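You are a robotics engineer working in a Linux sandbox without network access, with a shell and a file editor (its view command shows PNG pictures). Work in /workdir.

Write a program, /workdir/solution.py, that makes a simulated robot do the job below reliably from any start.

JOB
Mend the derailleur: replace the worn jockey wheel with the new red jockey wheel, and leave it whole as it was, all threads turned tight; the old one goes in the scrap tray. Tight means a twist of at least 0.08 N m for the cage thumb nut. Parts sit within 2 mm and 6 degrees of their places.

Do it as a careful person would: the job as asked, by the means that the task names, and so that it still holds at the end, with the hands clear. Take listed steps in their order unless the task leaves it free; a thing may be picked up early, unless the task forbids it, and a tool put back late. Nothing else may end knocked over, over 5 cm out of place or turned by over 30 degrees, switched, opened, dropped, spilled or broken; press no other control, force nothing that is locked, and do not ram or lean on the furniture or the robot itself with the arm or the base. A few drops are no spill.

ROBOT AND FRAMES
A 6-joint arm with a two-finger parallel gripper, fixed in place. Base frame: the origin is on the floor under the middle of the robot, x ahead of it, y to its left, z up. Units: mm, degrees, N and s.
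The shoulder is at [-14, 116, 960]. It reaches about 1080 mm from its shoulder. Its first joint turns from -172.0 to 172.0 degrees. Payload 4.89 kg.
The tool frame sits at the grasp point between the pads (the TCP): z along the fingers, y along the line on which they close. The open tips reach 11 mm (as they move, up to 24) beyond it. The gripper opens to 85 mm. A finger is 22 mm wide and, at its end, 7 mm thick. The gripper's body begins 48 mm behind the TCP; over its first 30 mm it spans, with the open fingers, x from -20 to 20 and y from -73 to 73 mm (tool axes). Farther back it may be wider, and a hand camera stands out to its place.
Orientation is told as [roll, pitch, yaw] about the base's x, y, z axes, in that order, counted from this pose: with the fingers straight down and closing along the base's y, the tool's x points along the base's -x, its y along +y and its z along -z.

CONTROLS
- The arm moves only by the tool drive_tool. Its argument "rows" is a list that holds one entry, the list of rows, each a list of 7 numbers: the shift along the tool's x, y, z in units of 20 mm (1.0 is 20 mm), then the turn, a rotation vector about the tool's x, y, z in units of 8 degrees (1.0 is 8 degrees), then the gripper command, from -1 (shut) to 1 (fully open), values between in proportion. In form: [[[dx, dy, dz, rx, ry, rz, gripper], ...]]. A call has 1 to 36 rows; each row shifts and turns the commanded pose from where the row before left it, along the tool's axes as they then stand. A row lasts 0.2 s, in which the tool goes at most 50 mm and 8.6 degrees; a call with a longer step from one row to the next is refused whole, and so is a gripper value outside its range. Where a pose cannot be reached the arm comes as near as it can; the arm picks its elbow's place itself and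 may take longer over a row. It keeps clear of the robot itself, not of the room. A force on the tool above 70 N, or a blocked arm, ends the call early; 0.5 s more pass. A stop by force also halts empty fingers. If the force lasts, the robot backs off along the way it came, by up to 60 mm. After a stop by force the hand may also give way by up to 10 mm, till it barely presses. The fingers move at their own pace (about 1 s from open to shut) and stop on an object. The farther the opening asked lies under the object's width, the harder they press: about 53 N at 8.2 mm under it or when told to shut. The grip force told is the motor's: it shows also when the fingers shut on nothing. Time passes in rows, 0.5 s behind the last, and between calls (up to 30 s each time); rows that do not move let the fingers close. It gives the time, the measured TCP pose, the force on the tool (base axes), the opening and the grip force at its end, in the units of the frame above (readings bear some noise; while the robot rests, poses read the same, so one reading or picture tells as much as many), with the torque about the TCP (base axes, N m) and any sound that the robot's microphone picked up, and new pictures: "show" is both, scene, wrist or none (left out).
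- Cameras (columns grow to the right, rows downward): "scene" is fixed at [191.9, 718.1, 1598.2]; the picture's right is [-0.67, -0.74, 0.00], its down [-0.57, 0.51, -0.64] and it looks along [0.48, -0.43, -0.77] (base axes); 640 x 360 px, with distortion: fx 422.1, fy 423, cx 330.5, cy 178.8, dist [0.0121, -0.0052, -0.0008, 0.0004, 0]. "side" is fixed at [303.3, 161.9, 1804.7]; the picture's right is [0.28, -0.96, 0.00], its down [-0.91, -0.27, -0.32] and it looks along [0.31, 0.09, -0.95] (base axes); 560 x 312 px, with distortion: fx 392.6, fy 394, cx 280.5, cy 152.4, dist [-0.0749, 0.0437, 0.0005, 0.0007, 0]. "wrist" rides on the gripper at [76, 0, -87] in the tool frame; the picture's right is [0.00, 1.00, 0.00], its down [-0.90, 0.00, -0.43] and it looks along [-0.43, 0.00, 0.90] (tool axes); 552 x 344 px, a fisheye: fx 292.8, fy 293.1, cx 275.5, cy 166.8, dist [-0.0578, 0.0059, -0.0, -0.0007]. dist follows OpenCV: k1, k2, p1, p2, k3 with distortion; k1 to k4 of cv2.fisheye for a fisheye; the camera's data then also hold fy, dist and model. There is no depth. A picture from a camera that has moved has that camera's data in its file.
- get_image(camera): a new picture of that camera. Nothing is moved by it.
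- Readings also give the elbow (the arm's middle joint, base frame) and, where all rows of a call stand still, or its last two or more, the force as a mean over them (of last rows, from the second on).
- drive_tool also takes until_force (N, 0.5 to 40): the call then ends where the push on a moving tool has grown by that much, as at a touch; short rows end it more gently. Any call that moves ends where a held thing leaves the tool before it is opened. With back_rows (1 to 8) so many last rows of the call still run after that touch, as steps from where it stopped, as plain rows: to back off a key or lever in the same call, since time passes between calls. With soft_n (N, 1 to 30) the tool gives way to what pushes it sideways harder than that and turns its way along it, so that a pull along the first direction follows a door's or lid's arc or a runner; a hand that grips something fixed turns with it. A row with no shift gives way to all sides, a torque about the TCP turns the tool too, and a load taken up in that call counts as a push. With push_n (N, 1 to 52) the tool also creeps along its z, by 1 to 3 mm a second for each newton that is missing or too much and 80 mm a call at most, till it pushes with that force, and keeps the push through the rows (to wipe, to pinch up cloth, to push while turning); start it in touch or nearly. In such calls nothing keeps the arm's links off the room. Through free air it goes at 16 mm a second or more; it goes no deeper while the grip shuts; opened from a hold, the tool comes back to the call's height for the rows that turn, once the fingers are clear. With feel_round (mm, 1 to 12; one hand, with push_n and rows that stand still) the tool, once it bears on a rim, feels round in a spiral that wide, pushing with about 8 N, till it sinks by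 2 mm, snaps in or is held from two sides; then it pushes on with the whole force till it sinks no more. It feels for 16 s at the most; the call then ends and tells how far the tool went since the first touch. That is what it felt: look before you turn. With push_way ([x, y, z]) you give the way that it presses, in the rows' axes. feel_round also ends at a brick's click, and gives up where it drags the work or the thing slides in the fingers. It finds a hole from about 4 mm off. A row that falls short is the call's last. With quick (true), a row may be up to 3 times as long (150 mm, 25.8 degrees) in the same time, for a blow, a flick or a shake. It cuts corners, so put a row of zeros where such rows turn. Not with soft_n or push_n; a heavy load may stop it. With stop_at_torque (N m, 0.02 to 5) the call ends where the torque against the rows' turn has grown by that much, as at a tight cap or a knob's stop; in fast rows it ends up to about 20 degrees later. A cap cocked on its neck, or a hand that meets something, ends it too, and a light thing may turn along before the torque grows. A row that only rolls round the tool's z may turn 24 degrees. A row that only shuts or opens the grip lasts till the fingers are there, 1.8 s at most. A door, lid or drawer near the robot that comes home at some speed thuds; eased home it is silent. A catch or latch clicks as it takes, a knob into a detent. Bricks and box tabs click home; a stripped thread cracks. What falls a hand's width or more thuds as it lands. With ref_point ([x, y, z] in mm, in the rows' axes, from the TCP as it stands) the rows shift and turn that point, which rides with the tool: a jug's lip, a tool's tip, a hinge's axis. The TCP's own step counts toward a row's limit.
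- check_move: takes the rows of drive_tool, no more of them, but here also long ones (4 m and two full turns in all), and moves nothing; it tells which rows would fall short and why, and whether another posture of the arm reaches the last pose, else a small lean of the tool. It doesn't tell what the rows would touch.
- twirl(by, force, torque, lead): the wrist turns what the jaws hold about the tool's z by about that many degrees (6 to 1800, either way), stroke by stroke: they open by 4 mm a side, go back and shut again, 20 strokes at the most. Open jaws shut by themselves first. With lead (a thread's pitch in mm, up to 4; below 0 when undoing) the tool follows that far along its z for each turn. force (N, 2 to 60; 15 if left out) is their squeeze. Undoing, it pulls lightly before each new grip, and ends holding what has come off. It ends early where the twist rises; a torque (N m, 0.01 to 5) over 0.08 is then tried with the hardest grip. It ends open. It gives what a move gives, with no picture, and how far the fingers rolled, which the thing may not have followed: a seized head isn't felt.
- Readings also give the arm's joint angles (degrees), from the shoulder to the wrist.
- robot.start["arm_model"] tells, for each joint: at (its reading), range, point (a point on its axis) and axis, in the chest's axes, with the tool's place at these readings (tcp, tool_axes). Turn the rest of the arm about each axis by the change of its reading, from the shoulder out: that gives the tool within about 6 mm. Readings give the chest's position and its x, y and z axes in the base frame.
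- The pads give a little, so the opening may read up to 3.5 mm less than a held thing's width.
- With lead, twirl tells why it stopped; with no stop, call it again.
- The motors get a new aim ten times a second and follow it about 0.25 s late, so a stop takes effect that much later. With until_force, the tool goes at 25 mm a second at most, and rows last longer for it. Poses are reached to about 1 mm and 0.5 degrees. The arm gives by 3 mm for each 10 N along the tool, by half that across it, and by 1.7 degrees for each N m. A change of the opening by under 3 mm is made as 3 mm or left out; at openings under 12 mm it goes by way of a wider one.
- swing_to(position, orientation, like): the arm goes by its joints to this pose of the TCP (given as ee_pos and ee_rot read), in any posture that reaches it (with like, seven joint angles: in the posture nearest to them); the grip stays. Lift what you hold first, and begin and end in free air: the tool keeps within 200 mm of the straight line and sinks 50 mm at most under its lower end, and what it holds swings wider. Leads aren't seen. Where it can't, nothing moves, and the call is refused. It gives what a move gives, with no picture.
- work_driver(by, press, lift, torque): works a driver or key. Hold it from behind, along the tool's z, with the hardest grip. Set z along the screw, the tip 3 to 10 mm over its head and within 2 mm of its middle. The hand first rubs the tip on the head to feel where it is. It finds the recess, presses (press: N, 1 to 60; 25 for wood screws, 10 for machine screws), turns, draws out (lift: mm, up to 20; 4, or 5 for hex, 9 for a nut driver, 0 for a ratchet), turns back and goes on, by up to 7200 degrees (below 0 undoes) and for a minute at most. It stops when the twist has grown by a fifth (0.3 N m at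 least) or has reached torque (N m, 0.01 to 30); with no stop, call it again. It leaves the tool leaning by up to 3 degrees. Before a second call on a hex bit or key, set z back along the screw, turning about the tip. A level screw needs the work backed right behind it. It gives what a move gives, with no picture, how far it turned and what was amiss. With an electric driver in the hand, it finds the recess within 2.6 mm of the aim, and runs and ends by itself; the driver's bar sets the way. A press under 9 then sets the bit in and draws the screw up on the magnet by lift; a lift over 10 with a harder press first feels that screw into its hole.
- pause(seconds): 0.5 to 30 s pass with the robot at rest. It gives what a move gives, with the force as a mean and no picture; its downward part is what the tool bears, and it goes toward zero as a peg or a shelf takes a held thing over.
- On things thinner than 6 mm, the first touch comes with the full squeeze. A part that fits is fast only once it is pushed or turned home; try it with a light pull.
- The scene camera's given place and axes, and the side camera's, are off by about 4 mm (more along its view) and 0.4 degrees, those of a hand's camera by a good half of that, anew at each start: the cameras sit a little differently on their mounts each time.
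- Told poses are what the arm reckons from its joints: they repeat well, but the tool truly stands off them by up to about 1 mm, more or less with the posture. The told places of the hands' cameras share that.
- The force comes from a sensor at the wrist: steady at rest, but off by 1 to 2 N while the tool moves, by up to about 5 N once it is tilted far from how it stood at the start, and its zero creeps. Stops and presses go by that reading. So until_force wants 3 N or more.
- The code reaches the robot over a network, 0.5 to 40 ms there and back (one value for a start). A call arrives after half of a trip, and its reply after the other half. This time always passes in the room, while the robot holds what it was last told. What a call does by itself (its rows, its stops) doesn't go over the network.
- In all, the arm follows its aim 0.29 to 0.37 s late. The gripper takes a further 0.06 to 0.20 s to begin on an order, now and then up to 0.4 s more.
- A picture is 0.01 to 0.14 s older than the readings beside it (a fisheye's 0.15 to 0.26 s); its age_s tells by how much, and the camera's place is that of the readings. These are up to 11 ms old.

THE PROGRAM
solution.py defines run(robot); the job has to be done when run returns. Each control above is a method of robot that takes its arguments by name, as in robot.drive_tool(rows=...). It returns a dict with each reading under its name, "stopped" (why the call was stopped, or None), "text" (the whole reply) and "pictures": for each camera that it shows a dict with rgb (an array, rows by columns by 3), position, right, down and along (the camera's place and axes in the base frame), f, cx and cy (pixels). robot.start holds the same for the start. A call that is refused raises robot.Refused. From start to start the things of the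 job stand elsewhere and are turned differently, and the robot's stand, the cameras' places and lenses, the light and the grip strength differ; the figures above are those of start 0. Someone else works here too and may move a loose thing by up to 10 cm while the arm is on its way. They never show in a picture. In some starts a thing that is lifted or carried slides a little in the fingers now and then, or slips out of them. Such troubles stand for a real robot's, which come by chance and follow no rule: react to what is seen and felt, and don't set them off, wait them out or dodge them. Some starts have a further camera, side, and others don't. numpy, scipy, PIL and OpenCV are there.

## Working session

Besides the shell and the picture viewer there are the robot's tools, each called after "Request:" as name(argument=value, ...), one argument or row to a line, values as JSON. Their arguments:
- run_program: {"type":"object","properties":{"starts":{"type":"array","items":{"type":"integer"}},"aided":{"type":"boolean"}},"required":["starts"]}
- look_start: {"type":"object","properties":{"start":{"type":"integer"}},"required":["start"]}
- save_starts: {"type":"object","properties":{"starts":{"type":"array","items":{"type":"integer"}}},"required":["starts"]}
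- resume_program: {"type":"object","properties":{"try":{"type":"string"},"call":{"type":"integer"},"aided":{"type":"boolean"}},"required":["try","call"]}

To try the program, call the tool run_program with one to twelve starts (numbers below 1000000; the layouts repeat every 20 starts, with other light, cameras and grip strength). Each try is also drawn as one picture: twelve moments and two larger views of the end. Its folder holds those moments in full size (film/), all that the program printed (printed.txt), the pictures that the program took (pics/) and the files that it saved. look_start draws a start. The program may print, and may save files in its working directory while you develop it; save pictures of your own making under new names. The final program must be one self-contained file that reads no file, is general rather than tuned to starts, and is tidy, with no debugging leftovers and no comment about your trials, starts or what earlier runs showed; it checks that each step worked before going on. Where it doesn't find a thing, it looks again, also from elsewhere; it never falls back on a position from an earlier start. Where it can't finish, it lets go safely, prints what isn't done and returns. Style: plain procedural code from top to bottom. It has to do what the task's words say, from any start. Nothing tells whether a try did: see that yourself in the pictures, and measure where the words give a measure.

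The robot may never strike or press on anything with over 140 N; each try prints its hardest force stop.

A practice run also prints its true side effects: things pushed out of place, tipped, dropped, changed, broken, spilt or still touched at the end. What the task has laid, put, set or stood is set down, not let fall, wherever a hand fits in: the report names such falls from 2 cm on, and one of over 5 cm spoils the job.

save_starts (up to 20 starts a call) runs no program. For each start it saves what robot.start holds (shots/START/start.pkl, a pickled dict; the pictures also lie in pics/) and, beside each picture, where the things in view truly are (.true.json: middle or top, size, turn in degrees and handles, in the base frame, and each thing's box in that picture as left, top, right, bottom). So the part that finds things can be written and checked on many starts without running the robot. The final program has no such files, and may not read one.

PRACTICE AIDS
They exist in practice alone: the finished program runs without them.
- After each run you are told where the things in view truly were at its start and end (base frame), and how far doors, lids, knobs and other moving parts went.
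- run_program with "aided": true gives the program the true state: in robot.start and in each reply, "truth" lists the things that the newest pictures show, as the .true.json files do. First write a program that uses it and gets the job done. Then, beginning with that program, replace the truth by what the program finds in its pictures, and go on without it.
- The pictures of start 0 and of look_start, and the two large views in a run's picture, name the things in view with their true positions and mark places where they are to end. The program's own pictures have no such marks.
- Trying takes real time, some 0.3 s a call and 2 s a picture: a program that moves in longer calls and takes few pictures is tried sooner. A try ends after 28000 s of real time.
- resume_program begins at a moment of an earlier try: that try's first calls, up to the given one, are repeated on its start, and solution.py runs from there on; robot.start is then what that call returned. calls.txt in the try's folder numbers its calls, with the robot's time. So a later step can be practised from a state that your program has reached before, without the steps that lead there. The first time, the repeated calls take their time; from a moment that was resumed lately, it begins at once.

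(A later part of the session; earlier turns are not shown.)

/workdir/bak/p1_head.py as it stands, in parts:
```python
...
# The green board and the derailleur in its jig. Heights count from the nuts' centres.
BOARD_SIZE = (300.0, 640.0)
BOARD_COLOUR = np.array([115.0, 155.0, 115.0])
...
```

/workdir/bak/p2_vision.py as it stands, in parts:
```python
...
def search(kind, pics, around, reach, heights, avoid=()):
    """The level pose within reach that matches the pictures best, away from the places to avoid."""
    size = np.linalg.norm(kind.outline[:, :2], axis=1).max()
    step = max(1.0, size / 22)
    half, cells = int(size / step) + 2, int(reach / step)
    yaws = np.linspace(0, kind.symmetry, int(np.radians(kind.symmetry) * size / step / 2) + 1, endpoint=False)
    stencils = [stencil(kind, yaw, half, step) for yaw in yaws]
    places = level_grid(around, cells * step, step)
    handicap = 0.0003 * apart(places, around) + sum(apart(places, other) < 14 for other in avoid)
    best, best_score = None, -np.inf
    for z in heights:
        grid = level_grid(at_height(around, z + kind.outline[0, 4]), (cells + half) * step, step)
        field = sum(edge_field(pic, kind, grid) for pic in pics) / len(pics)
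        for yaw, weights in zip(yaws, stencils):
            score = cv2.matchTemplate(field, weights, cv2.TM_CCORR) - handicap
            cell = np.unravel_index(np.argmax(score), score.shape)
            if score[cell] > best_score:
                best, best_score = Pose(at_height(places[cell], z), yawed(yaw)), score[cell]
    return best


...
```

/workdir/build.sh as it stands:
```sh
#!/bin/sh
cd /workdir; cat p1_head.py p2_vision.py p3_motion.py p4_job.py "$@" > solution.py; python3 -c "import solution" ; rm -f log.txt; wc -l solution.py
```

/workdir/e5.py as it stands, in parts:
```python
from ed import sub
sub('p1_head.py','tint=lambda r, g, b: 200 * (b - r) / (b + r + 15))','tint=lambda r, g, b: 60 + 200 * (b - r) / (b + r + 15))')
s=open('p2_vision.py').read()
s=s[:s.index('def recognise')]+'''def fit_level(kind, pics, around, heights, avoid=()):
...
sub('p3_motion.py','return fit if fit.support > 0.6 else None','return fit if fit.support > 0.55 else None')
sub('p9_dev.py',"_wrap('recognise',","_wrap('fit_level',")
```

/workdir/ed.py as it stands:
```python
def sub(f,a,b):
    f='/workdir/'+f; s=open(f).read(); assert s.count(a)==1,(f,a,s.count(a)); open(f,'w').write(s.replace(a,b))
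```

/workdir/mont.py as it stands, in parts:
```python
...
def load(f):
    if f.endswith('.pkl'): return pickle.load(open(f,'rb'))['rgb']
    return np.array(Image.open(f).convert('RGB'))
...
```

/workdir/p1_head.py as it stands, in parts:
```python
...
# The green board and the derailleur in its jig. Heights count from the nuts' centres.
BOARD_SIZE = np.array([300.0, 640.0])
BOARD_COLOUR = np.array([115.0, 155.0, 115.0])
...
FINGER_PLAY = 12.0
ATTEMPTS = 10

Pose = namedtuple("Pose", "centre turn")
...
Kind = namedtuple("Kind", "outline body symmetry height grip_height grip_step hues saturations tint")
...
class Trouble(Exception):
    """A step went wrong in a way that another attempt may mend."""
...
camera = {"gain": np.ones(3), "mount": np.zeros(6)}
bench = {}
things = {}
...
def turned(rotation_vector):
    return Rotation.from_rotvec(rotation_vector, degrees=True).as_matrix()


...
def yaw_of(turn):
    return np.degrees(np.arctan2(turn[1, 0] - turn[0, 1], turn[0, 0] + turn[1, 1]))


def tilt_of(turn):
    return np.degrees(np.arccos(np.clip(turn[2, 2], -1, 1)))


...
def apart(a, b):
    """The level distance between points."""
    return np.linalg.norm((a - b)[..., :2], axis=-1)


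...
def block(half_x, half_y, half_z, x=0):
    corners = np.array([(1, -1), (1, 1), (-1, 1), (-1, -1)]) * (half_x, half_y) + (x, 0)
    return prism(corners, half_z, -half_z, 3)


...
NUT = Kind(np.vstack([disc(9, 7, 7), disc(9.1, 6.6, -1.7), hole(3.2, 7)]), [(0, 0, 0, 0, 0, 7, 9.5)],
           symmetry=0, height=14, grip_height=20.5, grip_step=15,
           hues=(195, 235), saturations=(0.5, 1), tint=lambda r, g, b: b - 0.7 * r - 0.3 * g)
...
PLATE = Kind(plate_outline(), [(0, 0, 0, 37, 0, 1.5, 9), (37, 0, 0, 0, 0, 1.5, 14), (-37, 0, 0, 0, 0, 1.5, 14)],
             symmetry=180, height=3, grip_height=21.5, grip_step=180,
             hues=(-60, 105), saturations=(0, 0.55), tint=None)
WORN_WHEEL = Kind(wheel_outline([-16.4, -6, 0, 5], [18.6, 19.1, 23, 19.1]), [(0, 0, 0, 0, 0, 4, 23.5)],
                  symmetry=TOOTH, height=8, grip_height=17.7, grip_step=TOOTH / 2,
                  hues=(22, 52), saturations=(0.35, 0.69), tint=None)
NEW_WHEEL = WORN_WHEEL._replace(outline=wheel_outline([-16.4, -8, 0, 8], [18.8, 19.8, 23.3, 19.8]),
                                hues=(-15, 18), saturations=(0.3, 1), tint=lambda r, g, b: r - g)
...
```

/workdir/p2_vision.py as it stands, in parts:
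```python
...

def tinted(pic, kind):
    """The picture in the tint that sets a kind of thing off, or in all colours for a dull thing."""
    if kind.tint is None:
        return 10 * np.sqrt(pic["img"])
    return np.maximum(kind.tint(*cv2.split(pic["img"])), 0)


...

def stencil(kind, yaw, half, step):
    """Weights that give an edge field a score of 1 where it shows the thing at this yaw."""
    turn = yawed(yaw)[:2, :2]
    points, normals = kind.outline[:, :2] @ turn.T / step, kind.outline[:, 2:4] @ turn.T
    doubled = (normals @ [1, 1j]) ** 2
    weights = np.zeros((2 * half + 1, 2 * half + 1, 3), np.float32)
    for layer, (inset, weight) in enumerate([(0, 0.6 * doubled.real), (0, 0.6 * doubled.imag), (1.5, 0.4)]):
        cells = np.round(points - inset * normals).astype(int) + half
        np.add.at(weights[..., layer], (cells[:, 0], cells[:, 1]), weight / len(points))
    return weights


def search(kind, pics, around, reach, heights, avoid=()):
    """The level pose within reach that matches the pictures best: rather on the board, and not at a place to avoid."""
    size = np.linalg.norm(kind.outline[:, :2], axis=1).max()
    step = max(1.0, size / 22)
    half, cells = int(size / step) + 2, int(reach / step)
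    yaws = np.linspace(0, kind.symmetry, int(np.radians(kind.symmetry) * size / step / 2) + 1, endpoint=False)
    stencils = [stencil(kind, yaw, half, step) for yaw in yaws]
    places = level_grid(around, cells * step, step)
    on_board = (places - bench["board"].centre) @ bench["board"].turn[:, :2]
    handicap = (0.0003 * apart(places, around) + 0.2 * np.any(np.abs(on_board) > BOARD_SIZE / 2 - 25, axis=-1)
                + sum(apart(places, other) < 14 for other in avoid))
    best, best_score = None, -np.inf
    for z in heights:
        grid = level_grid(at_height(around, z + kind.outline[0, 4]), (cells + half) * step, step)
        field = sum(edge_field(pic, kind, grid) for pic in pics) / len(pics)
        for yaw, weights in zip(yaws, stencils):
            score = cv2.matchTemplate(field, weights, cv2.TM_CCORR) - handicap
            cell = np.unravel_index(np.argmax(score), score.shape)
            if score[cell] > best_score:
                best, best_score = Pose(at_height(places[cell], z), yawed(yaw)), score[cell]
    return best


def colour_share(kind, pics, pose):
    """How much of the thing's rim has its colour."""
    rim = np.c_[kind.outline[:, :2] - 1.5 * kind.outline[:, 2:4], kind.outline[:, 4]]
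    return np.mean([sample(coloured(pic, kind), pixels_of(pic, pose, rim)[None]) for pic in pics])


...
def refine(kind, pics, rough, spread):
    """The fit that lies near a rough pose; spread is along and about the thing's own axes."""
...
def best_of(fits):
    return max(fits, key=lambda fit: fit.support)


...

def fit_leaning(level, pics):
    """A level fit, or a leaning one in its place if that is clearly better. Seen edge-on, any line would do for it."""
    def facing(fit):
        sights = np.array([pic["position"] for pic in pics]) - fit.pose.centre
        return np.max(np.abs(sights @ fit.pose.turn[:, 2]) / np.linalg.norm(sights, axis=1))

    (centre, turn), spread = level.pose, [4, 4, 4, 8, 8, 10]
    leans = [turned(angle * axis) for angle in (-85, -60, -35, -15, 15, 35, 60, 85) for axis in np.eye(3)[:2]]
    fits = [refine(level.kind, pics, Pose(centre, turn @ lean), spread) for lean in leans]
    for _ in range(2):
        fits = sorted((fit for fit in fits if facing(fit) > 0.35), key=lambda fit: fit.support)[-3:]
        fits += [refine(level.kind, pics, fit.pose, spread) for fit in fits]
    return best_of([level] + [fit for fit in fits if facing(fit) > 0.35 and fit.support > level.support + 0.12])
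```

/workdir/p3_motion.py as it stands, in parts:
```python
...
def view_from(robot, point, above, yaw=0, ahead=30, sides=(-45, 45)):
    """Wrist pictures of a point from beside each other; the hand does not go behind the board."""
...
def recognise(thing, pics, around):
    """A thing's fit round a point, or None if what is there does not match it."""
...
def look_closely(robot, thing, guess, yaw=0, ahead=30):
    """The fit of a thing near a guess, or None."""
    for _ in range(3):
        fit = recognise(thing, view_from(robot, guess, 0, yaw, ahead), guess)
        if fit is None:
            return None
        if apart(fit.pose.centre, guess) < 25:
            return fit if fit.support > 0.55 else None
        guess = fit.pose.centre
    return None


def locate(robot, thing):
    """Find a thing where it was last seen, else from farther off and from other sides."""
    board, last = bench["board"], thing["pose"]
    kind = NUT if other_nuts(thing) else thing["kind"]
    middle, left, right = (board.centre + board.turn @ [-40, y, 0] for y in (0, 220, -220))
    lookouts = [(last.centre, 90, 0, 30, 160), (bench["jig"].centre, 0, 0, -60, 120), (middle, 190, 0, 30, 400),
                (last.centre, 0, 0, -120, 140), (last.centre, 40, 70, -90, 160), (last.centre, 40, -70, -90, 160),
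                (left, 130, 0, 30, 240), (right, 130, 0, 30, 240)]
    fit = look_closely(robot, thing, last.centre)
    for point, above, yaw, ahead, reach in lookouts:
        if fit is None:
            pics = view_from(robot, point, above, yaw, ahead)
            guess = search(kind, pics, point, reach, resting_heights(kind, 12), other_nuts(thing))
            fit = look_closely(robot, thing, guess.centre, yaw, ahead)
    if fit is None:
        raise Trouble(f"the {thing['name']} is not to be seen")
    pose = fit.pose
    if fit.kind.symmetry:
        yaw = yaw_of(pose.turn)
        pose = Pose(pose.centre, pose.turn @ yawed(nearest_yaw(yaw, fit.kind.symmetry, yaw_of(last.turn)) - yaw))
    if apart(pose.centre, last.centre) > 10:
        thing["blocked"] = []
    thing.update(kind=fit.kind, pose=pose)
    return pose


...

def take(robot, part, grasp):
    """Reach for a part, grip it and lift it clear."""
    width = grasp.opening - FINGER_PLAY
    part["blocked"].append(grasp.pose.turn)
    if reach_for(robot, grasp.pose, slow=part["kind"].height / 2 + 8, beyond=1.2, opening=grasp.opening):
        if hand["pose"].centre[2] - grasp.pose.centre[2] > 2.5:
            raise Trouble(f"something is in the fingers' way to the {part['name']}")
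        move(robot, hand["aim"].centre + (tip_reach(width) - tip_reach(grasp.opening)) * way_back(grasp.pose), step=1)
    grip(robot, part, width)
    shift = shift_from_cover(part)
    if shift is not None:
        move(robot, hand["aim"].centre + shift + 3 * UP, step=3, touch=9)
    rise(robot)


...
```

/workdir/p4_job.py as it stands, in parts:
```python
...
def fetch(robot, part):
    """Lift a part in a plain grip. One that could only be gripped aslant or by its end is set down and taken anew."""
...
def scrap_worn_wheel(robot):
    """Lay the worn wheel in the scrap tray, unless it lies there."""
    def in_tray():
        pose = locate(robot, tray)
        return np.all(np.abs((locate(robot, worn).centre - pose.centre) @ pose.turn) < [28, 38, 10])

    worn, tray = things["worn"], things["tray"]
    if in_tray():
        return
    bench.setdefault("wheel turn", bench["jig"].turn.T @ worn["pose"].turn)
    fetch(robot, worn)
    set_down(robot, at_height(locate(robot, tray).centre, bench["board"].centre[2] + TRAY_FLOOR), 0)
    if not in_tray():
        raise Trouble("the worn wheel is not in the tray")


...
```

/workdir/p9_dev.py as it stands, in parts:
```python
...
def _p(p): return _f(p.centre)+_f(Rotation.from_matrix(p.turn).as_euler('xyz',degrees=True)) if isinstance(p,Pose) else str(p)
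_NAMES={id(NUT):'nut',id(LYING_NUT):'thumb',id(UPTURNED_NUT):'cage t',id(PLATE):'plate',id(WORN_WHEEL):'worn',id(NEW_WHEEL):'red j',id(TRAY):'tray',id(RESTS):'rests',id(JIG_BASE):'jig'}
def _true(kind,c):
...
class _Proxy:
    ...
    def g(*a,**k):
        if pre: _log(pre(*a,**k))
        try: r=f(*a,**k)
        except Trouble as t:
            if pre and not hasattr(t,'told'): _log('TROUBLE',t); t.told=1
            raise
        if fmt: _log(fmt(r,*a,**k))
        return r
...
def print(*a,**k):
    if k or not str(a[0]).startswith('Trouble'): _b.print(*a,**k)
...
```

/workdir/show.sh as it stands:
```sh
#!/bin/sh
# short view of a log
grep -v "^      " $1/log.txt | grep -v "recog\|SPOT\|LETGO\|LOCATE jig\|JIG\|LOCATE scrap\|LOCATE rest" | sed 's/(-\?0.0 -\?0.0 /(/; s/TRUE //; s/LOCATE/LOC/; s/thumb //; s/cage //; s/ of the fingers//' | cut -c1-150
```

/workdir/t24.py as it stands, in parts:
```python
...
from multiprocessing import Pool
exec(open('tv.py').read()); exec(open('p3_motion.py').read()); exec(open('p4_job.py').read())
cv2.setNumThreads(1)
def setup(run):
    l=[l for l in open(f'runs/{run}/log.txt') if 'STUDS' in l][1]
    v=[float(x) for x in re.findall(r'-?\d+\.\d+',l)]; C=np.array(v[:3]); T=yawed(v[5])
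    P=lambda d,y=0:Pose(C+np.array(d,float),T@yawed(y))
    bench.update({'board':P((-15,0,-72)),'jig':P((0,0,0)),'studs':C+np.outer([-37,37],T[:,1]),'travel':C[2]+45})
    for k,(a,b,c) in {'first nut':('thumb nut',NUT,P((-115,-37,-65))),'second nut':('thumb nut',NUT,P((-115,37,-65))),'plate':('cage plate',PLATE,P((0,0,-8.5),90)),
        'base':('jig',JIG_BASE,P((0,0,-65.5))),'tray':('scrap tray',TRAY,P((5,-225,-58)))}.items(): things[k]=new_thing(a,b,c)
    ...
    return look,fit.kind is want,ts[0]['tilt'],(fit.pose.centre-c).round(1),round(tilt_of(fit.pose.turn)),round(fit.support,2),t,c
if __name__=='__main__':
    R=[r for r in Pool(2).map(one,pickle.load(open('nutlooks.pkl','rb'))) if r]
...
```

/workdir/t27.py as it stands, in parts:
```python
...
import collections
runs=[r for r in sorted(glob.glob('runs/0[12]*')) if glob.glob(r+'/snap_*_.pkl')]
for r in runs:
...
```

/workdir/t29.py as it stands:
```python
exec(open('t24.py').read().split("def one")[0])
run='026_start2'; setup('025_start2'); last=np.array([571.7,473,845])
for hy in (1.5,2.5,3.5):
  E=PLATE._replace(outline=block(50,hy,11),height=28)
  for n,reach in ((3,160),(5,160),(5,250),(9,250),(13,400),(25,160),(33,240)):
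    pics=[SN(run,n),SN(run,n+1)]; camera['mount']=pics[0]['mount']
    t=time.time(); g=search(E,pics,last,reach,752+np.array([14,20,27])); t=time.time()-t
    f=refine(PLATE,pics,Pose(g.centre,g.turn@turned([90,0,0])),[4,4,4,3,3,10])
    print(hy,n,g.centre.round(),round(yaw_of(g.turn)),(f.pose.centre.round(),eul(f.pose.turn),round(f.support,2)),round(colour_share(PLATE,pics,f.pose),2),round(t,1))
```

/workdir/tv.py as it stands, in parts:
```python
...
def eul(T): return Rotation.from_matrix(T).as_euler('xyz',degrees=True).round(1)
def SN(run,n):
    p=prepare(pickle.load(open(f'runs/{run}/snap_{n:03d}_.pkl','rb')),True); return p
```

```bash
cd /workdir && cat > e.py <<'E'
from ed import sub
sub('p2_vision.py','''    """The level pose within reach that matches the pictures best: rather on the board, and not at a place to avoid."""''','''    """The level pose within reach that matches the pictures best, away from the places to avoid."""''')
sub('p2_vision.py','''    on_board = (places - bench["board"].centre) @ bench["board"].turn[:, :2]
    handicap = (0.0003 * apart(places, around) + 0.2 * np.any(np.abs(on_board) > BOARD_SIZE / 2 - 25, axis=-1)
                + sum(apart(places, other) < 14 for other in avoid))
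''','''    handicap = 0.0003 * apart(places, around) + sum(apart(places, other) < 14 for other in avoid)
''')
sub('p1_head.py','BOARD_SIZE = np.array([300.0, 640.0])','BOARD_SIZE = (300.0, 640.0)')
sub('p2_vision.py','''    for layer, (inset, weight) in enumerate([(0, 0.6 * doubled.real), (0, 0.6 * doubled.imag), (1.5, 0.4)]):
''','''    for layer, inset, weight in ((0, 0, 0.6 * doubled.real), (1, 0, 0.6 * doubled.imag), (2, 1.5, 0.4), (2, -3, -0.2)):
''')
sub('p2_vision.py','half, cells = int(size / step) + 2,','half, cells = int(size / step) + 5,')
sub('p2_vision.py','''where it shows the thing at this yaw."""''','''where it shows the thing at this yaw, on other colours."""''')
E
python3 e.py; python3 t29.py
```

```text
1.5 3 [729. 475. 772.] 87 (array([734., 478., 773.]), array([70.4, -1.9, 92.8]), np.float64(0.32)) 0.52 0.4
1.5 5 [731. 484. 779.] 93 (array([734., 486., 787.]), array([61.7, -2.5, 92.1]), np.float64(0.79)) 1.0 0.4
1.5 5 [733. 484. 779.] 93 (array([736., 485., 785.]), array([61.7, -2.1, 91.7]), np.float64(0.79)) 1.0 0.7
1.5 9 [731. 352. 766.] 87 (array([737., 352., 766.]), array([82.3,  1.5, 86.8]), np.float64(0.19)) 0.44 0.7
1.5 13 [745. 559. 772.] 87 (array([747., 560., 775.]), array([69.1, -9.3, 95.6]), np.float64(0.94)) 1.0 2.2
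1.5 25 [442. 346. 779.] 82 (array([442., 345., 782.]), array([97.7, 11. , 83.4]), np.float64(0.48)) 0.97 0.4
1.5 33 [742. 589. 772.] 87 (array([745., 588., 777.]), array([65.3,  0.7, 89.5]), np.float64(0.84)) 1.0 0.7
2.5 3 [720. 473. 779.] 93 (array([717., 472., 785.]), array([86.7,  3.1, 90.6]), np.float64(0.23)) 0.41 0.4
2.5 5 [731. 484. 779.] 93 (array([734., 486., 786.]), array([61.9, -2.5, 92. ]), np.float64(0.77)) 1.0 0.4
2.5 5 [733. 484. 779.] 93 (array([735., 486., 785.]), array([61.8, -2.3, 91.8]), np.float64(0.77)) 1.0 0.7
2.5 9 [469. 350. 766.] 93 (array([467., 352., 765.]), array([98.4,  0.1, 88.5]), np.float64(0.33)) 0.82 0.7
2.5 13 [676. 130. 779.] 87 (array([676., 126., 781.]), array([77.6, -0.6, 90.3]), np.float64(0.87)) 0.39 2.4
2.5 25 [465. 405. 766.] 87 (array([468., 402., 760.]), array([92.7,  5. , 90.1]), np.float64(0.66)) 0.87 0.4
2.5 33 [742. 539. 772.] 93 (array([744., 540., 777.]), array([65.1,  1. , 89. ]), np.float64(0.82)) 0.99 0.7
3.5 3 [720. 473. 779.] 93 (array([717., 472., 785.]), array([86.1,  3. , 90.5]), np.float64(0.24)) 0.42 0.4
3.5 5 [731. 484. 779.] 93 (array([734., 486., 787.]), array([61.7, -2.3, 91.9]), np.float64(0.78)) 1.0 0.4
3.5 5 [738. 487. 772.] 87 (array([741., 486., 779.]), array([61.8,  0.5, 89.5]), np.float64(0.8)) 1.0 0.8
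3.5 9 [469. 439. 772.] 93 (array([469., 440., 771.]), array([99.1, -1.6, 89.8]), np.float64(0.72)) 0.97 0.7
3.5 13 [469. 555. 772.] 93 (array([467., 555., 774.]), array([85.9, -8.3, 88.9]), np.float64(0.6)) 0.88 2.4
3.5 25 [533. 544. 766.] 93 (array([531., 545., 772.]), array([96. , -0.2, 93.1]), np.float64(0.8)) 0.73 0.4
3.5 33 [471. 341. 772.] 87 (array([468., 340., 773.]), array([96.9, -0.1, 90.2]), np.float64(0.73)) 0.85 0.7
```

```bash
cd /workdir && cat > t29.py <<'E'
exec(open('t24.py').read().split("def one")[0])
run='026_start2'; setup('025_start2'); last=np.array([571.7,473,845])
for hy in (3,4):
  E=PLATE._replace(outline=block(50,hy,11),height=28,tint=lambda r,g,b:cv2.morphologyEx(r+b-2*g,cv2.MORPH_TOPHAT,np.ones((11,11))))
  for n,reach in ((3,160),(5,160),(5,250),(9,250),(13,400),(21,160),(25,160),(33,240)):
    pics=[SN(run,n),SN(run,n+1)]; camera['mount']=pics[0]['mount']
    t=time.time(); g=search(E,pics,last,reach,752+np.array([14,20,27])); t=time.time()-t
    f=refine(PLATE,pics,Pose(g.centre,g.turn@turned([90,0,0])),[4,4,4,3,3,10])
    print(hy,n,g.centre.round(),round(yaw_of(g.turn)),(f.pose.centre.round(),eul(f.pose.turn),round(f.support,2)),round(colour_share(PLATE,pics,f.pose),2),round(t,1))
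E
python3 t29.py
cat > t30.py <<'E'
# wide search success with/without contrast term
exec(open('t24.py').read().split("def one")[0])
src=open('p2_vision.py').read(); a=src.index('def stencil'); b=src.index('def search')
S={}
for name,rep in (('contrast','-0.2'),('plain','0')):
    exec(src[a:b].replace('(2, -3, -0.2)','(2, -3, %s)'%rep)); S[name]=stencil
def one(job):
    global stencil
    run,n,name=job
    pics=[SN(run,n),SN(run,n+1)]; camera['mount']=pics[0]['mount']
    kind={'plate':PLATE,'red j':NEW_WHEEL,'worn':WORN_WHEEL,'nut':NUT}[name]
    ts=[t for t in pics[0]['truth'] if name in t['name'] and 'centre' in t]
    mid=(pics[0]['ee'][0]+pics[1]['ee'][0])/2-pics[0]['ee'][1]@[30,0,0]
    res={}
    for k in S:
        stencil=S[k]; g=search(kind,pics,mid,160,752+kind.height/2+np.arange(-12,80,12))
        res[k]=min(apart(np.array(t['centre']),g.centre) for t in ts)<30
    return job,ts[0]['centre'],ts[0]['tilt'],res
if __name__=='__main__':
    jobs=[]; seen=set()
    for r in sorted(glob.glob('runs/0[12]*')):
        fs=sorted(glob.glob(r+'/snap_*_.pkl')); P=[pickle.load(open(f,'rb')) for f in fs]
        for n,(p,q) in enumerate(zip(P,P[1:]),1):
            if p.get('model')!='fisheye' or q.get('model')!='fisheye' or not p.get('truth') or p['held'] or abs(apart(p['ee'][0],q['ee'][0])-90)>3: continue
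            mid=(p['ee'][0]+q['ee'][0])/2-p['ee'][1]@[30,0,0]
            for name in ('plate','red j','worn','nut'):
                for t in p['truth']:
                    if name in t['name'] and 'centre' in t and apart(np.array(t['centre']),mid)<110:
                        key=(r,name,tuple(np.round(np.array(t['centre'])/8)),round(p['ee'][0][2]/40))
                        odd=t['tilt']%180!=0
                        if key not in seen and (odd or name!='nut' and t['centre'][2]<790 and len(seen)%3==0): jobs.append((r[5:],n,name))
                        seen.add(key)
    print(len(jobs))
    R=Pool(2).map(one,jobs)
    for name in ('plate','red j','worn','nut'):
        print(name,sum(r[0][2]==name for r in R),{k:int(sum(r[3][k] for r in R if r[0][2]==name)) for k in S})
    for r in R:
        if not all(r[3].values()): print(r[0],r[1],r[2],{k:bool(v) for k,v in r[3].items()})
E
time timeout 560 python3 t30.py
```

```text
3 3 [533. 546. 766.] 93 (array([533., 546., 768.]), array([85.8,  2.4, 93.1]), np.float64(0.92)) 0.81 0.4
3 5 [533. 546. 766.] 93 (array([532., 547., 771.]), array([86.1,  8. , 92.9]), np.float64(0.96)) 0.88 0.4
3 5 [533. 546. 766.] 93 (array([532., 547., 771.]), array([86.1,  8. , 92.9]), np.float64(0.96)) 0.88 0.7
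3 9 [469. 448. 772.] 93 (array([469., 449., 771.]), array([99.1, -1.2, 89.8]), np.float64(0.74)) 0.96 0.7
3 13 [467. 555. 772.] 98 (array([463., 558., 774.]), array([105.2,  -7.1,  90.2]), np.float64(0.58)) 0.78 2.3
3 21 [528. 541. 772.] 87 (array([529., 535., 777.]), array([95.3, -0.2, 93.2]), np.float64(0.56)) 0.62 0.4
3 25 [533. 546. 766.] 93 (array([531., 545., 772.]), array([96. ,  0.1, 93.1]), np.float64(0.79)) 0.73 0.4
3 33 [533. 546. 766.] 93 (array([533., 545., 768.]), array([87.8,  3.3, 93.1]), np.float64(0.94)) 0.87 0.6
4 3 [533. 544. 766.] 93 (array([533., 543., 767.]), array([85.8,  1.4, 93.2]), np.float64(0.9)) 0.77 0.4
4 5 [533. 544. 766.] 93 (array([533., 541., 772.]), array([86.4, -3.5, 93.4]), np.float64(0.92)) 0.79 0.4
4 5 [533. 544. 766.] 93 (array([533., 541., 772.]), array([86.4, -3.5, 93.4]), np.float64(0.92)) 0.79 0.7
4 9 [469. 452. 772.] 93 (array([469., 454., 771.]), array([99.1, -3.2, 89.6]), np.float64(0.76)) 0.96 0.7
4 13 [467. 557. 772.] 98 (array([463., 559., 773.]), array([105.6,  -8.9,  89.8]), np.float64(0.59)) 0.78 2.3
4 21 [528. 539. 772.] 87 (array([529., 534., 777.]), array([95.4, -0.4, 93.2]), np.float64(0.56)) 0.62 0.4
4 25 [533. 544. 766.] 93 (array([531., 545., 772.]), array([96. , -0.2, 93.1]), np.float64(0.8)) 0.73 0.4
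4 33 [533. 544. 766.] 93 (array([533., 542., 767.]), array([87.8, -1.7, 93.2]), np.float64(0.98)) 0.86 0.7
100
plate 35 {'contrast': 25, 'plain': 25}
red j 14 {'contrast': 14, 'plain': 14}
worn 13 {'contrast': 12, 'plain': 12}
nut 38 {'contrast': 38, 'plain': 38}
('015_start16', 139, 'plate') [581.0, 420.0, 753.0] 180 {'contrast': False, 'plain': False}
('021_start16', 1, 'worn') [686.0, 251.0, 768.0] 40 {'contrast': False, 'plain': False}
('024_start4', 76, 'plate') [534.0, 549.0, 765.0] 0 {'contrast': False, 'plain': False}
('024_start5', 78, 'plate') [534.0, 550.0, 765.0] 0 {'contrast': False, 'plain': False}
('025_start2', 73, 'plate') [532.0, 544.0, 772.0] 90 {'contrast': False, 'plain': False}
('025_start2', 75, 'plate') [532.0, 544.0, 772.0] 90 {'contrast': False, 'plain': False}
('025_start2', 111, 'plate') [532.0, 544.0, 772.0] 90 {'contrast': False, 'plain': False}
('026_start2', 3, 'plate') [532.0, 544.0, 772.0] 90 {'contrast': False, 'plain': False}
('026_start2', 5, 'plate') [532.0, 544.0, 772.0] 90 {'contrast': False, 'plain': False}
('026_start2', 25, 'plate') [532.0, 544.0, 772.0] 90 {'contrast': False, 'plain': False}
('026_start2', 33, 'plate') [532.0, 544.0, 772.0] 90 {'contrast': False, 'plain': False}
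real	1m40.413s
user	2m45.582s
sys	0m3.449s
```

```bash
cd /workdir && cat > e.py <<'E'
from ed import sub
sub('p2_vision.py','''    for layer, inset, weight in ((0, 0, 0.6 * doubled.real), (1, 0, 0.6 * doubled.imag), (2, 1.5, 0.4), (2, -3, -0.2)):
''','''    for layer, (inset, weight) in enumerate([(0, 0.6 * doubled.real), (0, 0.6 * doubled.imag), (1.5, 0.4)]):
''')
sub('p2_vision.py','half, cells = int(size / step) + 5,','half, cells = int(size / step) + 2,')
sub('p2_vision.py','''where it shows the thing at this yaw, on other colours."""''','''where it shows the thing at this yaw."""''')
E
python3 e.py; python3 t29.py | head -8
```

```text
3 3 [533. 546. 766.] 93 (array([533., 546., 768.]), array([85.8,  2.4, 93.1]), np.float64(0.92)) 0.81 0.3
3 5 [533. 546. 766.] 93 (array([532., 547., 771.]), array([86.1,  8. , 92.9]), np.float64(0.96)) 0.88 0.3
3 5 [469. 229. 772.] 87 (array([468., 230., 773.]), array([95.9, 12.1, 93. ]), np.float64(0.75)) 0.92 0.5
3 9 [469. 455. 772.] 93 (array([469., 456., 769.]), array([99.1, -2.2, 89.7]), np.float64(0.77)) 0.97 0.5
3 13 [467. 555. 772.] 98 (array([463., 558., 774.]), array([105.2,  -7.1,  90.2]), np.float64(0.58)) 0.78 1.6
3 21 [528. 541. 772.] 87 (array([529., 535., 777.]), array([95.3, -0.2, 93.2]), np.float64(0.56)) 0.62 0.3
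3 25 [533. 546. 766.] 93 (array([531., 545., 772.]), array([96. ,  0.1, 93.1]), np.float64(0.79)) 0.73 0.3
3 33 [469. 330. 772.] 87 (array([467., 332., 770.]), array([96.7, -8.4, 88.7]), np.float64(0.75)) 0.94 0.5
```

```bash
cd /workdir && cat > e.py <<'E'
from ed import sub
sub('p2_vision.py','''    for layer, (inset, weight) in enumerate([(0, 0.6 * doubled.real), (0, 0.6 * doubled.imag), (1.5, 0.4)]):
''','''    for layer, inset, weight in ((0, 0, 0.6 * doubled.real), (1, 0, 0.6 * doubled.imag), (2, 1.5, 0.4), (2, -3, -0.2)):
''')
sub('p2_vision.py','half, cells = int(size / step) + 2,','half, cells = int(size / step) + 5,')
sub('p2_vision.py','''where it shows the thing at this yaw."""''','''where it shows the thing at this yaw, on other colours."""''')
sub('p1_head.py','''WORN_WHEEL = Kind(''','''EDGEWISE_PLATE = PLATE._replace(outline=block(50, 3, 11), height=28,
                                tint=lambda r, g, b: cv2.morphologyEx(r + b - 2 * g, cv2.MORPH_TOPHAT, np.ones((11, 11))))
WORN_WHEEL = Kind(''')
sub('p1_head.py','''EDGEWISE_PLATE = PLATE._replace(outline=block(50, 3, 11), height=28,
                                tint=lambda r, g, b: cv2.morphologyEx(r + b - 2 * g, cv2.MORPH_TOPHAT, np.ones((11, 11))))
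''','''EDGEWISE_PLATE = PLATE._replace(outline=block(50, 3, 11), tint=lambda r, g, b: thin_lines(r + b - 2 * g))
''')
sub('p2_vision.py','''def tinted(''','''def thin_lines(img):
    return cv2.morphologyEx(img, cv2.MORPH_TOPHAT, np.ones((11, 11), np.uint8))


def tinted(''')
sub('p3_motion.py','''def locate(robot, thing):''','''def look_for_edgewise_plate(robot, near):
    """The fit of a plate that stands on its edge on the board, where it shows as a thin line, or None."""
    board = bench["board"]
    rough = search(EDGEWISE_PLATE, view_from(robot, near, 90), near, 220, board.centre[2] + np.array([14, 20, 27]))
    pics = view_from(robot, rough.centre, 0, ahead=76, sides=(-25, 25))
    fit = refine(PLATE, pics, Pose(rough.centre, rough.turn @ turned([90, 0, 0])), [4, 4, 4, 3, 1, 10])
    off_rim = np.all(2 * np.abs((fit.pose.centre - board.centre) @ board.turn[:, :2]) < np.subtract(BOARD_SIZE, 40))
    return fit if off_rim and fit.support > 0.75 and colour_share(PLATE, pics, fit.pose) > 0.5 else None


def locate(robot, thing):''')
sub('p3_motion.py','''    if fit is None:
        raise Trouble(f"the {thing['name']} is not to be seen")
''','''    if fit is None and kind is PLATE:
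        fit = look_for_edgewise_plate(robot, last.centre)
    if fit is None:
        raise Trouble(f"the {thing['name']} is not to be seen")
''')
sub('p3_motion.py','''            break
    take(robot, part, grasp)
''','''            break
    if tilt_of(grasp.pose.turn) > 70:
        raise Trouble(f"the {part['name']} stands too steeply to be gripped")
    take(robot, part, grasp)
''')
sub('p3_motion.py','''(last.centre, 0, 0, -120, 140), (last.centre, 40, 70, -90, 160), (last.centre, 40, -70, -90, 160),''','''(last.centre, 40, 0, -60, 140), (last.centre, 90, 70, 0, 160), (last.centre, 90, -70, 0, 160),''')
sub('p9_dev.py','''_NAMES={''','''_NAMES={id(EDGEWISE_PLATE):'plate',''')
E
python3 e.py; sed -i 's/^ATTEMPTS = 10/ATTEMPTS = 10/' p1_head.py; python3 mkres.py 025_start2 272 6 1 && echo "ATTEMPTS=3" >> p7_resume.py && ./build.sh p7_resume.py p9_dev.py; (python3 t24.py > t24.out 2>&1 &)
```

```text
1332 solution.py
```

Request:
resume_program(
  try="025_start2",
  call=272,
  aided=true,
)

```text
start 2: the program ran to its end; ended at 1485 s after 396 calls; force stops 0; side effects: dr worn was dropped, not set down; picture: runs/027_start2/film.png
truly, at the start (base frame, mm): black jockey wheel middle [630.0, 387.0, 810.0], turned -90.0 degrees; red jockey wheel middle [625.0, 550.0, 768.0], turned -90.0 degrees; cage plate middle [630.0, 350.0, 815.0], turned -90.0 degrees; cage thumb nut middle [630.0, 387.0, 824.0], turned -90.0 degrees; cage thumb nut middle [630.0, 313.0, 824.0], turned -90.0 degrees; worn jockey wheel middle [630.0, 313.0, 810.0], turned -90.0 degrees; scrap top [635.0, 125.0, 756.0], turned -90.0 degrees; scrap tray middle [635.0, 125.0, 766.0], turned -90.0 degrees; derailleur in its jig middle [630.0, 350.0, 790.0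], turned -90.0 degrees; derailleur board middle [615.0, 350.0, 754.0], turned -90.0 degrees; derailleur leaflet middle [892.0, 24.0, 873.0], turned -91.0 degrees
truly, at the end (base frame, mm): black jockey wheel middle [630.0, 387.0, 810.0], turned -90.0 degrees; red jockey wheel middle [630.0, 313.0, 810.0], turned -155.0 degrees; cage plate middle [532.0, 544.0, 772.0], turned -87.0 degrees; cage thumb nut middle [514.0, 386.0, 759.0], turned -112.0 degrees; cage thumb nut middle [515.0, 313.0, 759.0], turned -112.0 degrees; worn jockey wheel middle [651.0, 150.0, 760.0], turned -89.0 degrees; scrap top [635.0, 125.0, 756.0], turned -90.0 degrees; derailleur in its jig middle [630.0, 350.0, 790.0], turned -90.0 degrees; derailleur board middle [615.0, 350.0, 754.0], turned -90.0 degrees; carton leaflet middle [939.0, 580.0, 873.0], turned -90.0 degrees
Not done: fit the cage plate.
```

```bash
cd /workdir && cat t24.out | tail -4; grep -v "drive\|pic " runs/027_start2/log.txt | grep -B3 -A3 "TROUBLE\|SHOVE\|LOCATE cage" | head -40 | cut -c1-140
```

```text
('024_start5', 165, 166) True 43 [ 0.8 -0.6 -1.5] 34 0.8 [515. 380. 761.]
('024_start5', 167, 168) True 43 [ 0.7 -0.6 -1.7] 34 0.78 [515. 380. 761.]
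('024_start5', 169, 170) True 43 [ 1.1 -0.2 -1.5] 36 0.81 [511. 426. 761.]
190 bad 15 time 2.13
      refine plate (548.2 669.9 754.2)(85.3 0.9 -0.1) sup 0.52
      refine plate (550.5 670.0 754.7)(84.8 1.4 -0.2) sup 0.56
      refine plate (548.0 669.7 736.1)(-88.2 -1.4 -0.1) sup 0.65
  LOCATE cage plate (549.8 670.3 738.1)(82.1 1.3 179.8) TRUE (532 544 772) y-87.0 t90
      -
  SHOVE (510.1 652.0 774.9)(0.0 0.0 -1.4) by (1 50 0) cost -16.1 lack 0.0
      refine plate (523.5 676.3 745.5)(0.0 -0.0 2.1) sup 0.19
      refine plate (526.3 673.7 732.3)(0.0 -0.0 -2.2) sup 0.17
      refine plate (523.1 676.3 745.9)(0.0 -0.0 -0.4) sup 0.19
--
      refine plate (740.0 124.0 823.1)(-1.5 -1.7 90.5) sup 0.39
      refine plate (738.1 124.8 826.8)(3.4 0.6 89.1) sup 0.39
      refine plate (466.2 609.5 785.3)(99.5 6.4 89.7) sup 0.69
TROUBLE the cage plate is not to be seen
STEP fit_plate call 151 t 1045.7
      refine jig (629.8 349.7 758.7)(-0.0 -0.0 0.3) sup 0.91
    recog jig (629.8 349.7 758.7)(-0.0 -0.0 0.3) sup 0.91 col 0.91
--
      refine plate (467.1 622.3 737.7)(-91.8 8.5 84.5) sup 0.55
      refine plate (464.3 621.9 741.5)(26.6 2.1 88.8) sup 0.44
      refine plate (466.8 622.5 738.0)(-90.7 8.0 84.7) sup 0.54
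  LOCATE cage plate (466.1 622.6 738.7)(-88.8 7.8 84.5) TRUE (532 544 772) y-87.0 t90
      -
  SHOVE (465.8 557.2 770.0)(0.0 30.0 2.1) by (-4 110 0) cost 0.1 lack 1.9
      refine plate (462.9 623.0 736.3)(0.0 0.0 83.7) sup 0.28
      refine plate (465.1 622.4 724.8)(0.0 0.0 82.8) sup 0.27
      refine plate (459.8 622.0 746.7)(0.0 0.0 84.6) sup 0.22
--
      refine plate (462.1 623.0 744.5)(53.4 18.3 85.3) sup 0.49
      refine plate (462.2 622.9 745.1)(55.2 17.6 85.5) sup 0.47
      refine plate (463.8 620.8 750.8)(78.4 -0.5 89.9) sup 0.59
  LOCATE cage plate (463.7 622.3 746.7)(70.7 0.6 89.5) TRUE (532 544 772) y-87.0 t90
      -
  SHOVE (443.0 659.7 783.2)(0.0 0.0 -0.9) by (50 -1 0) cost -8.5 lack 0.0
      refine plate (462.0 623.4 737.9)(0.0 -0.0 82.4) sup 0.28
      refine plate (464.3 622.1 726.5)(0.0 0.0 83.1) sup 0.27
      refine plate (459.3 620.8 746.5)(-0.0 0.0 83.3) sup 0.23
--
      refine plate (462.4 627.6 744.4)(58.3 25.4 84.1) sup 0.55
      refine plate (462.3 619.4 742.5)(-83.2 -0.6 89.5) sup 0.55
```

```bash
cd /workdir && cat > e.py <<'E'
from ed import sub
s=open('p2_vision.py').read()
s=s[:s.index('def fit_leaning')]+'''def well_on_board(pose):
    board = bench["board"]
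    return np.all(2 * np.abs((pose.centre - board.centre) @ board.turn[:, :2]) < np.subtract(BOARD_SIZE, 40))


def fit_leaning(level, pics):
    """A level fit, or a leaning one in its place if that is clearly better."""
    def credible(fit):
        """Any line would match an outline that is seen edge-on, and the board's rim would match a steep one."""
        sights = np.array([pic["position"] for pic in pics]) - fit.pose.centre
        facing = np.max(np.abs(sights @ fit.pose.turn[:, 2]) / np.linalg.norm(sights, axis=1))
        return facing > 0.35 and tilt_of(fit.pose.turn) < (75 if well_on_board(fit.pose) else 30)

    (centre, turn), spread = level.pose, [4, 4, 4, 8, 8, 10]
    leans = [turned(angle * axis) for angle in (-60, -35, -15, 15, 35, 60) for axis in np.eye(3)[:2]]
    fits = [refine(level.kind, pics, Pose(centre, turn @ lean), spread) for lean in leans]
    for _ in range(2):
        fits = sorted(filter(credible, fits), key=lambda fit: fit.support)[-3:]
        fits += [refine(level.kind, pics, fit.pose, spread) for fit in fits]
    return best_of([level] + [fit for fit in fits if credible(fit) and fit.support > level.support + 0.12])
'''
open('p2_vision.py','w').write(s)
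sub('p3_motion.py','''    board = bench["board"]
    rough = search(EDGEWISE_PLATE, view_from(robot, near, 90), near, 220, board.centre[2] + np.array([14, 20, 27]))
''','''    heights = bench["board"].centre[2] + np.array([14, 20, 27])
    rough = search(EDGEWISE_PLATE, view_from(robot, near, 90), near, 220, heights)
''')
sub('p3_motion.py','''    off_rim = np.all(2 * np.abs((fit.pose.centre - board.centre) @ board.turn[:, :2]) < np.subtract(BOARD_SIZE, 40))
    return fit if off_rim and fit.support > 0.75 and colour_share(PLATE, pics, fit.pose) > 0.5 else None
''','''    return fit if well_on_board(fit.pose) and fit.support > 0.75 and colour_share(PLATE, pics, fit.pose) > 0.5 else None
''')
E
python3 e.py; python3 - <<'E'
import glob,pickle,numpy as np
for r in sorted(glob.glob('/workdir/runs/02[2-5]*')):
    f=sorted(glob.glob(r+'/state_*.pkl'),key=lambda s:int(s.split('_')[-1][:-4]))[1]; b=pickle.load(open(f,'rb'))['bench']
    print(r[-12:],(b['board'][1]-b['jig'][1]).round(1),round(np.degrees(np.arctan2(b['board'][2][1,0],b['board'][2][0,0])),1))
E
cat > t31.py <<'E'
# false positives of the plate: every close look in runs where the plate stood on edge
exec(open('t24.py').read().split("def one")[0])
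def one(job):
    run,n=job; setup('025_start2')
    pics=[SN(run,n-1),SN(run,n)]; camera['mount']=pics[0]['mount']
    mid=(pics[0]['ee'][0]+pics[1]['ee'][0])/2-pics[0]['ee'][1]@[30,0,0]
    f=recognise(things['plate'],pics,mid)
    return job,f and (f.pose.centre.round(),eul(f.pose.turn),round(f.support,2),round(colour_share(PLATE,pics,f.pose),2))
if __name__=='__main__':
    jobs=[];seen=set()
    for run,n0 in (('025_start2',72),('026_start2',0),('027_start2',0)):
        for l in open(f'runs/{run}/log.txt'):
            m=re.search(r' pic (\d+)',l)
            if m: n=int(m[1])
            if l.startswith('    recog plate') and n>n0:
                k=tuple(np.round(pickle.load(open(f'runs/{run}/snap_{n:03d}_.pkl','rb'))['ee'][0]/15))
                if k not in seen: jobs.append((run,n))
                seen.add(k)
    print(len(jobs))
    for r in Pool(2).map(one,jobs):
        if r[1]: print(*r)
E
time python3 t31.py
```

```text
/022_start15 [-17.4   1.7 -72. ] 0.0
s/022_start3 [-18.6   3.9 -72. ] -0.4
s/023_start1 [-20.3   1.1 -72. ] 0.0
/023_start10 [-16.3   6.2 -72. ] 0.2
s/024_start4 [-18.5  -1.2 -72. ] 0.0
s/024_start5 [-14.8  -1.6 -72. ] -0.4
s/025_start2 [-15.4   3.2 -72. ] 0.0
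s/025_start7 [-19.4  -0.3 -72. ] 0.0
86
('025_start2', 444) (array([629., 347., 810.]), array([ 7.5, 14.1, 85.4]), np.float64(0.46), np.float32(0.67))
('027_start2', 20) (array([520., 553., 728.]), array([ 8. , 63.9, 98. ]), np.float64(0.55), np.float32(0.7))
('027_start2', 150) (array([470., 622., 731.]), array([24.1, -2.1, 89.9]), np.float64(0.51), np.float32(0.79))
real	2m5.334s
user	3m58.362s
sys	0m0.747s
```

```bash
cd /workdir && cat > e.py <<'E'
from ed import sub
sub('p2_vision.py','''    board = bench["board"]
    return np.all(2 * np.abs((pose.centre - board.centre) @ board.turn[:, :2]) < np.subtract(BOARD_SIZE, 40))
''','''    x, y, z = (pose.centre - bench["board"].centre) @ bench["board"].turn
    return abs(x) < BOARD_SIZE[0] / 2 - 20 and abs(y) < BOARD_SIZE[1] / 2 - 20 and z > 0
''')
E
python3 e.py; python3 mkres.py 025_start2 272 6 1 && echo "ATTEMPTS=2" >> p7_resume.py && ./build.sh p7_resume.py p9_dev.py
```

```text
1338 solution.py
```

Request:
resume_program(
  try="025_start2",
  call=272,
  aided=true,
)

```text
start 2: the program ran to its end; ended at 1182 s after 217 calls; force stops 0; side effects: dr worn was dropped, not set down; picture: runs/028_start2/film.png
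truly, at the start (base frame, mm): black jockey wheel middle [630.0, 387.0, 810.0], turned -90.0 degrees; red jockey wheel middle [625.0, 550.0, 768.0], turned -90.0 degrees; cage plate middle [630.0, 350.0, 815.0], turned -90.0 degrees; cage thumb nut middle [630.0, 387.0, 824.0], turned -90.0 degrees; cage thumb nut middle [630.0, 313.0, 824.0], turned -90.0 degrees; worn jockey wheel middle [630.0, 313.0, 810.0], turned -90.0 degrees; scrap top [635.0, 125.0, 756.0], turned -90.0 degrees; scrap tray middle [635.0, 125.0, 766.0], turned -90.0 degrees; derailleur in its jig middle [630.0, 350.0, 790.0], turned -90.0 degrees; derailleur board middle [615.0, 350.0, 754.0], turned -90.0 degrees; derailleur leaflet middle [892.0, 24.0, 873.0], turned -91.0 degrees
truly, at the end (base frame, mm): black jockey wheel middle [630.0, 387.0, 810.0], turned -90.0 degrees; red jockey wheel middle [630.0, 313.0, 810.0], turned -155.0 degrees; cage plate middle [630.0, 350.0, 815.0], turned -90.0 degrees; cage thumb nut middle [514.0, 386.0, 759.0], turned -112.0 degrees; cage thumb nut middle [515.0, 313.0, 759.0], turned -112.0 degrees; worn jockey wheel middle [651.0, 150.0, 760.0], turned -89.0 degrees; scrap top [635.0, 125.0, 756.0], turned -90.0 degrees; derailleur in its jig middle [630.0, 350.0, 790.0], turned -90.0 degrees; derailleur board middle [615.0, 350.0, 754.0], turned -90.0 degrees; scrap tray middle [635.0, 125.0, 766.0], turned -90.0 degrees; carton leaflet middle [939.0, 580.0, 873.0], turned -90.0 degrees
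The derailleur is mended.
```

```bash
cd /workdir; ./show.sh runs/028_start2 | cut -c1-140
```

```text
STEP fit_plate call 0 t 797.9
  LOC plate (532.5 543.1 766.9)(89.1 -2.4 93.1) (532 544 772) y-87.0 t90
  SHOVE (546.8 584.0 791.7)(5.5) by (-50 -5 0) cost -30.0 lack 0.0
  LOC plate (519.2 539.9 763.9)(17.2 10.2 147.3) (519 540 765) y-33.0 t162
  TAKE (526.2 543.0 785.5)(-17.2 -10.2 -32.7) open 28 cost 19.4 lack 1.1
TROUBLE something is in the fingers' way to the plate
STEP fit_plate call 97 t 961.9
  LOC plate (518.2 540.5 767.6)(26.0 8.5 147.7) (519 540 765) y-33.0 t162
  SHOVE (573.0 504.4 798.1)(-34.3) by (-41 28 0) cost -32.5 lack 0.0
  LOC plate (502.2 557.1 761.4)(12.6 7.2 147.0) (502 558 761) y-33.0 t168
  TAKE (495.7 567.5 783.1)(-12.6 7.4 -36.3) open 28 cost 33.9 lack 0.0
  LOWER left 4.1
  LOC plate (533.2 231.3 752.5)(-89.9) (533 232 753) y90.0 t180
  TAKE (533.2 231.3 774.0)(90.1) open 28 cost 0.0 lack 0.0
  HELD plate (0.2 0.1 -24.0)(0.1 -0.1 179.9) world (630.1 350.2 845.7)(-0.5 -0.1 90.3) (630 351 846) y-90.0 t179
  LOWER left 1.8
  FEEL 816.38 diff -0.10
  FEEL 816.38 diff -0.10
END 1182.0
```

```bash
cd /workdir && cat > e.py <<'E'
from ed import sub
sub('p4_job.py','''    """Lay the worn wheel in the scrap tray, unless it lies there."""''','''    """See that the worn wheel lies in the scrap tray. One that fell in is laid down anew, if it can be gripped."""''')
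sub('p4_job.py','''    if in_tray():
        return
''','''    if in_tray() and (worn.get("laid") or len(worn["blocked"]) > 2):
        return
''')
sub('p4_job.py','''    fetch(robot, worn)
''','''    worn["laid"] = False
    fetch(robot, worn)
''')
sub('p4_job.py','''    if not in_tray():
''','''    worn["laid"] = True
    if not in_tray():
''')
E
python3 e.py; grep -n "STEP scrap\|STEP fit_new" runs/025_start2/log.txt runs/025_start7/log.txt; python3 mkres.py 025_start2 169 4 1 && echo "ATTEMPTS=5" >> p7_resume.py && ./build.sh p7_resume.py p9_dev.py
```

```text
runs/025_start2/log.txt:213:STEP scrap_worn_wheel call 121 t 578.3
runs/025_start2/log.txt:251:STEP scrap_worn_wheel call 143 t 610.2
runs/025_start2/log.txt:295:STEP scrap_worn_wheel call 169 t 644.0
runs/025_start2/log.txt:316:STEP fit_new_wheel call 181 t 653.8
runs/025_start2/log.txt:348:STEP fit_new_wheel call 199 t 682.7
runs/025_start7/log.txt:775:STEP scrap_worn_wheel call 293 t 874.3
runs/025_start7/log.txt:819:STEP scrap_worn_wheel call 319 t 910.3
runs/025_start7/log.txt:905:STEP scrap_worn_wheel call 345 t 953.7
runs/025_start7/log.txt:954:STEP fit_new_wheel call 357 t 965.7
runs/025_start7/log.txt:986:STEP fit_new_wheel call 375 t 996.5
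runs/025_start7/log.txt:1048:STEP fit_new_wheel call 396 t 1030.4
runs/025_start7/log.txt:1094:STEP fit_new_wheel call 414 t 1063.2
runs/025_start7/log.txt:2469:STEP scrap_worn_wheel call 883 t 2258.0
1340 solution.py
```

Request:
resume_program(
  try="025_start2",
  call=169,
  aided=true,
)

```text
start 2: the program ran to its end; ended at 1068 s after 282 calls; force stops 0; side effects: none; picture: runs/029_start2/film.png
truly, at the start (base frame, mm): black jockey wheel middle [630.0, 387.0, 810.0], turned -90.0 degrees; red jockey wheel middle [625.0, 550.0, 768.0], turned -90.0 degrees; cage plate middle [630.0, 350.0, 815.0], turned -90.0 degrees; cage thumb nut middle [630.0, 387.0, 824.0], turned -90.0 degrees; cage thumb nut middle [630.0, 313.0, 824.0], turned -90.0 degrees; worn jockey wheel middle [630.0, 313.0, 810.0], turned -90.0 degrees; scrap top [635.0, 125.0, 756.0], turned -90.0 degrees; scrap tray middle [635.0, 125.0, 766.0], turned -90.0 degrees; derailleur in its jig middle [630.0, 350.0, 790.0], turned -90.0 degrees; derailleur board middle [615.0, 350.0, 754.0], turned -90.0 degrees; derailleur leaflet middle [892.0, 24.0, 873.0], turned -91.0 degrees
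truly, at the end (base frame, mm): black jockey wheel middle [630.0, 387.0, 810.0], turned -90.0 degrees; red jockey wheel middle [625.0, 550.0, 768.0], turned -132.0 degrees; cage plate middle [531.0, 547.0, 765.0], turned -90.0 degrees; cage thumb nut middle [514.0, 386.0, 759.0], turned -112.0 degrees; cage thumb nut middle [515.0, 313.0, 759.0], turned -112.0 degrees; worn jockey wheel middle [617.0, 494.0, 766.0], turned -87.0 degrees; scrap top [594.0, 469.0, 766.0], turned -97.0 degrees; scrap tray middle [594.0, 471.0, 776.0], turned -97.0 degrees; derailleur in its jig middle [630.0, 350.0, 790.0], turned -90.0 degrees; derailleur board middle [615.0, 350.0, 754.0], turned -90.0 degrees; carton leaflet middle [939.0, 580.0, 873.0], turned -90.0 degrees
Not done: put the worn wheel in the scrap tray.
```

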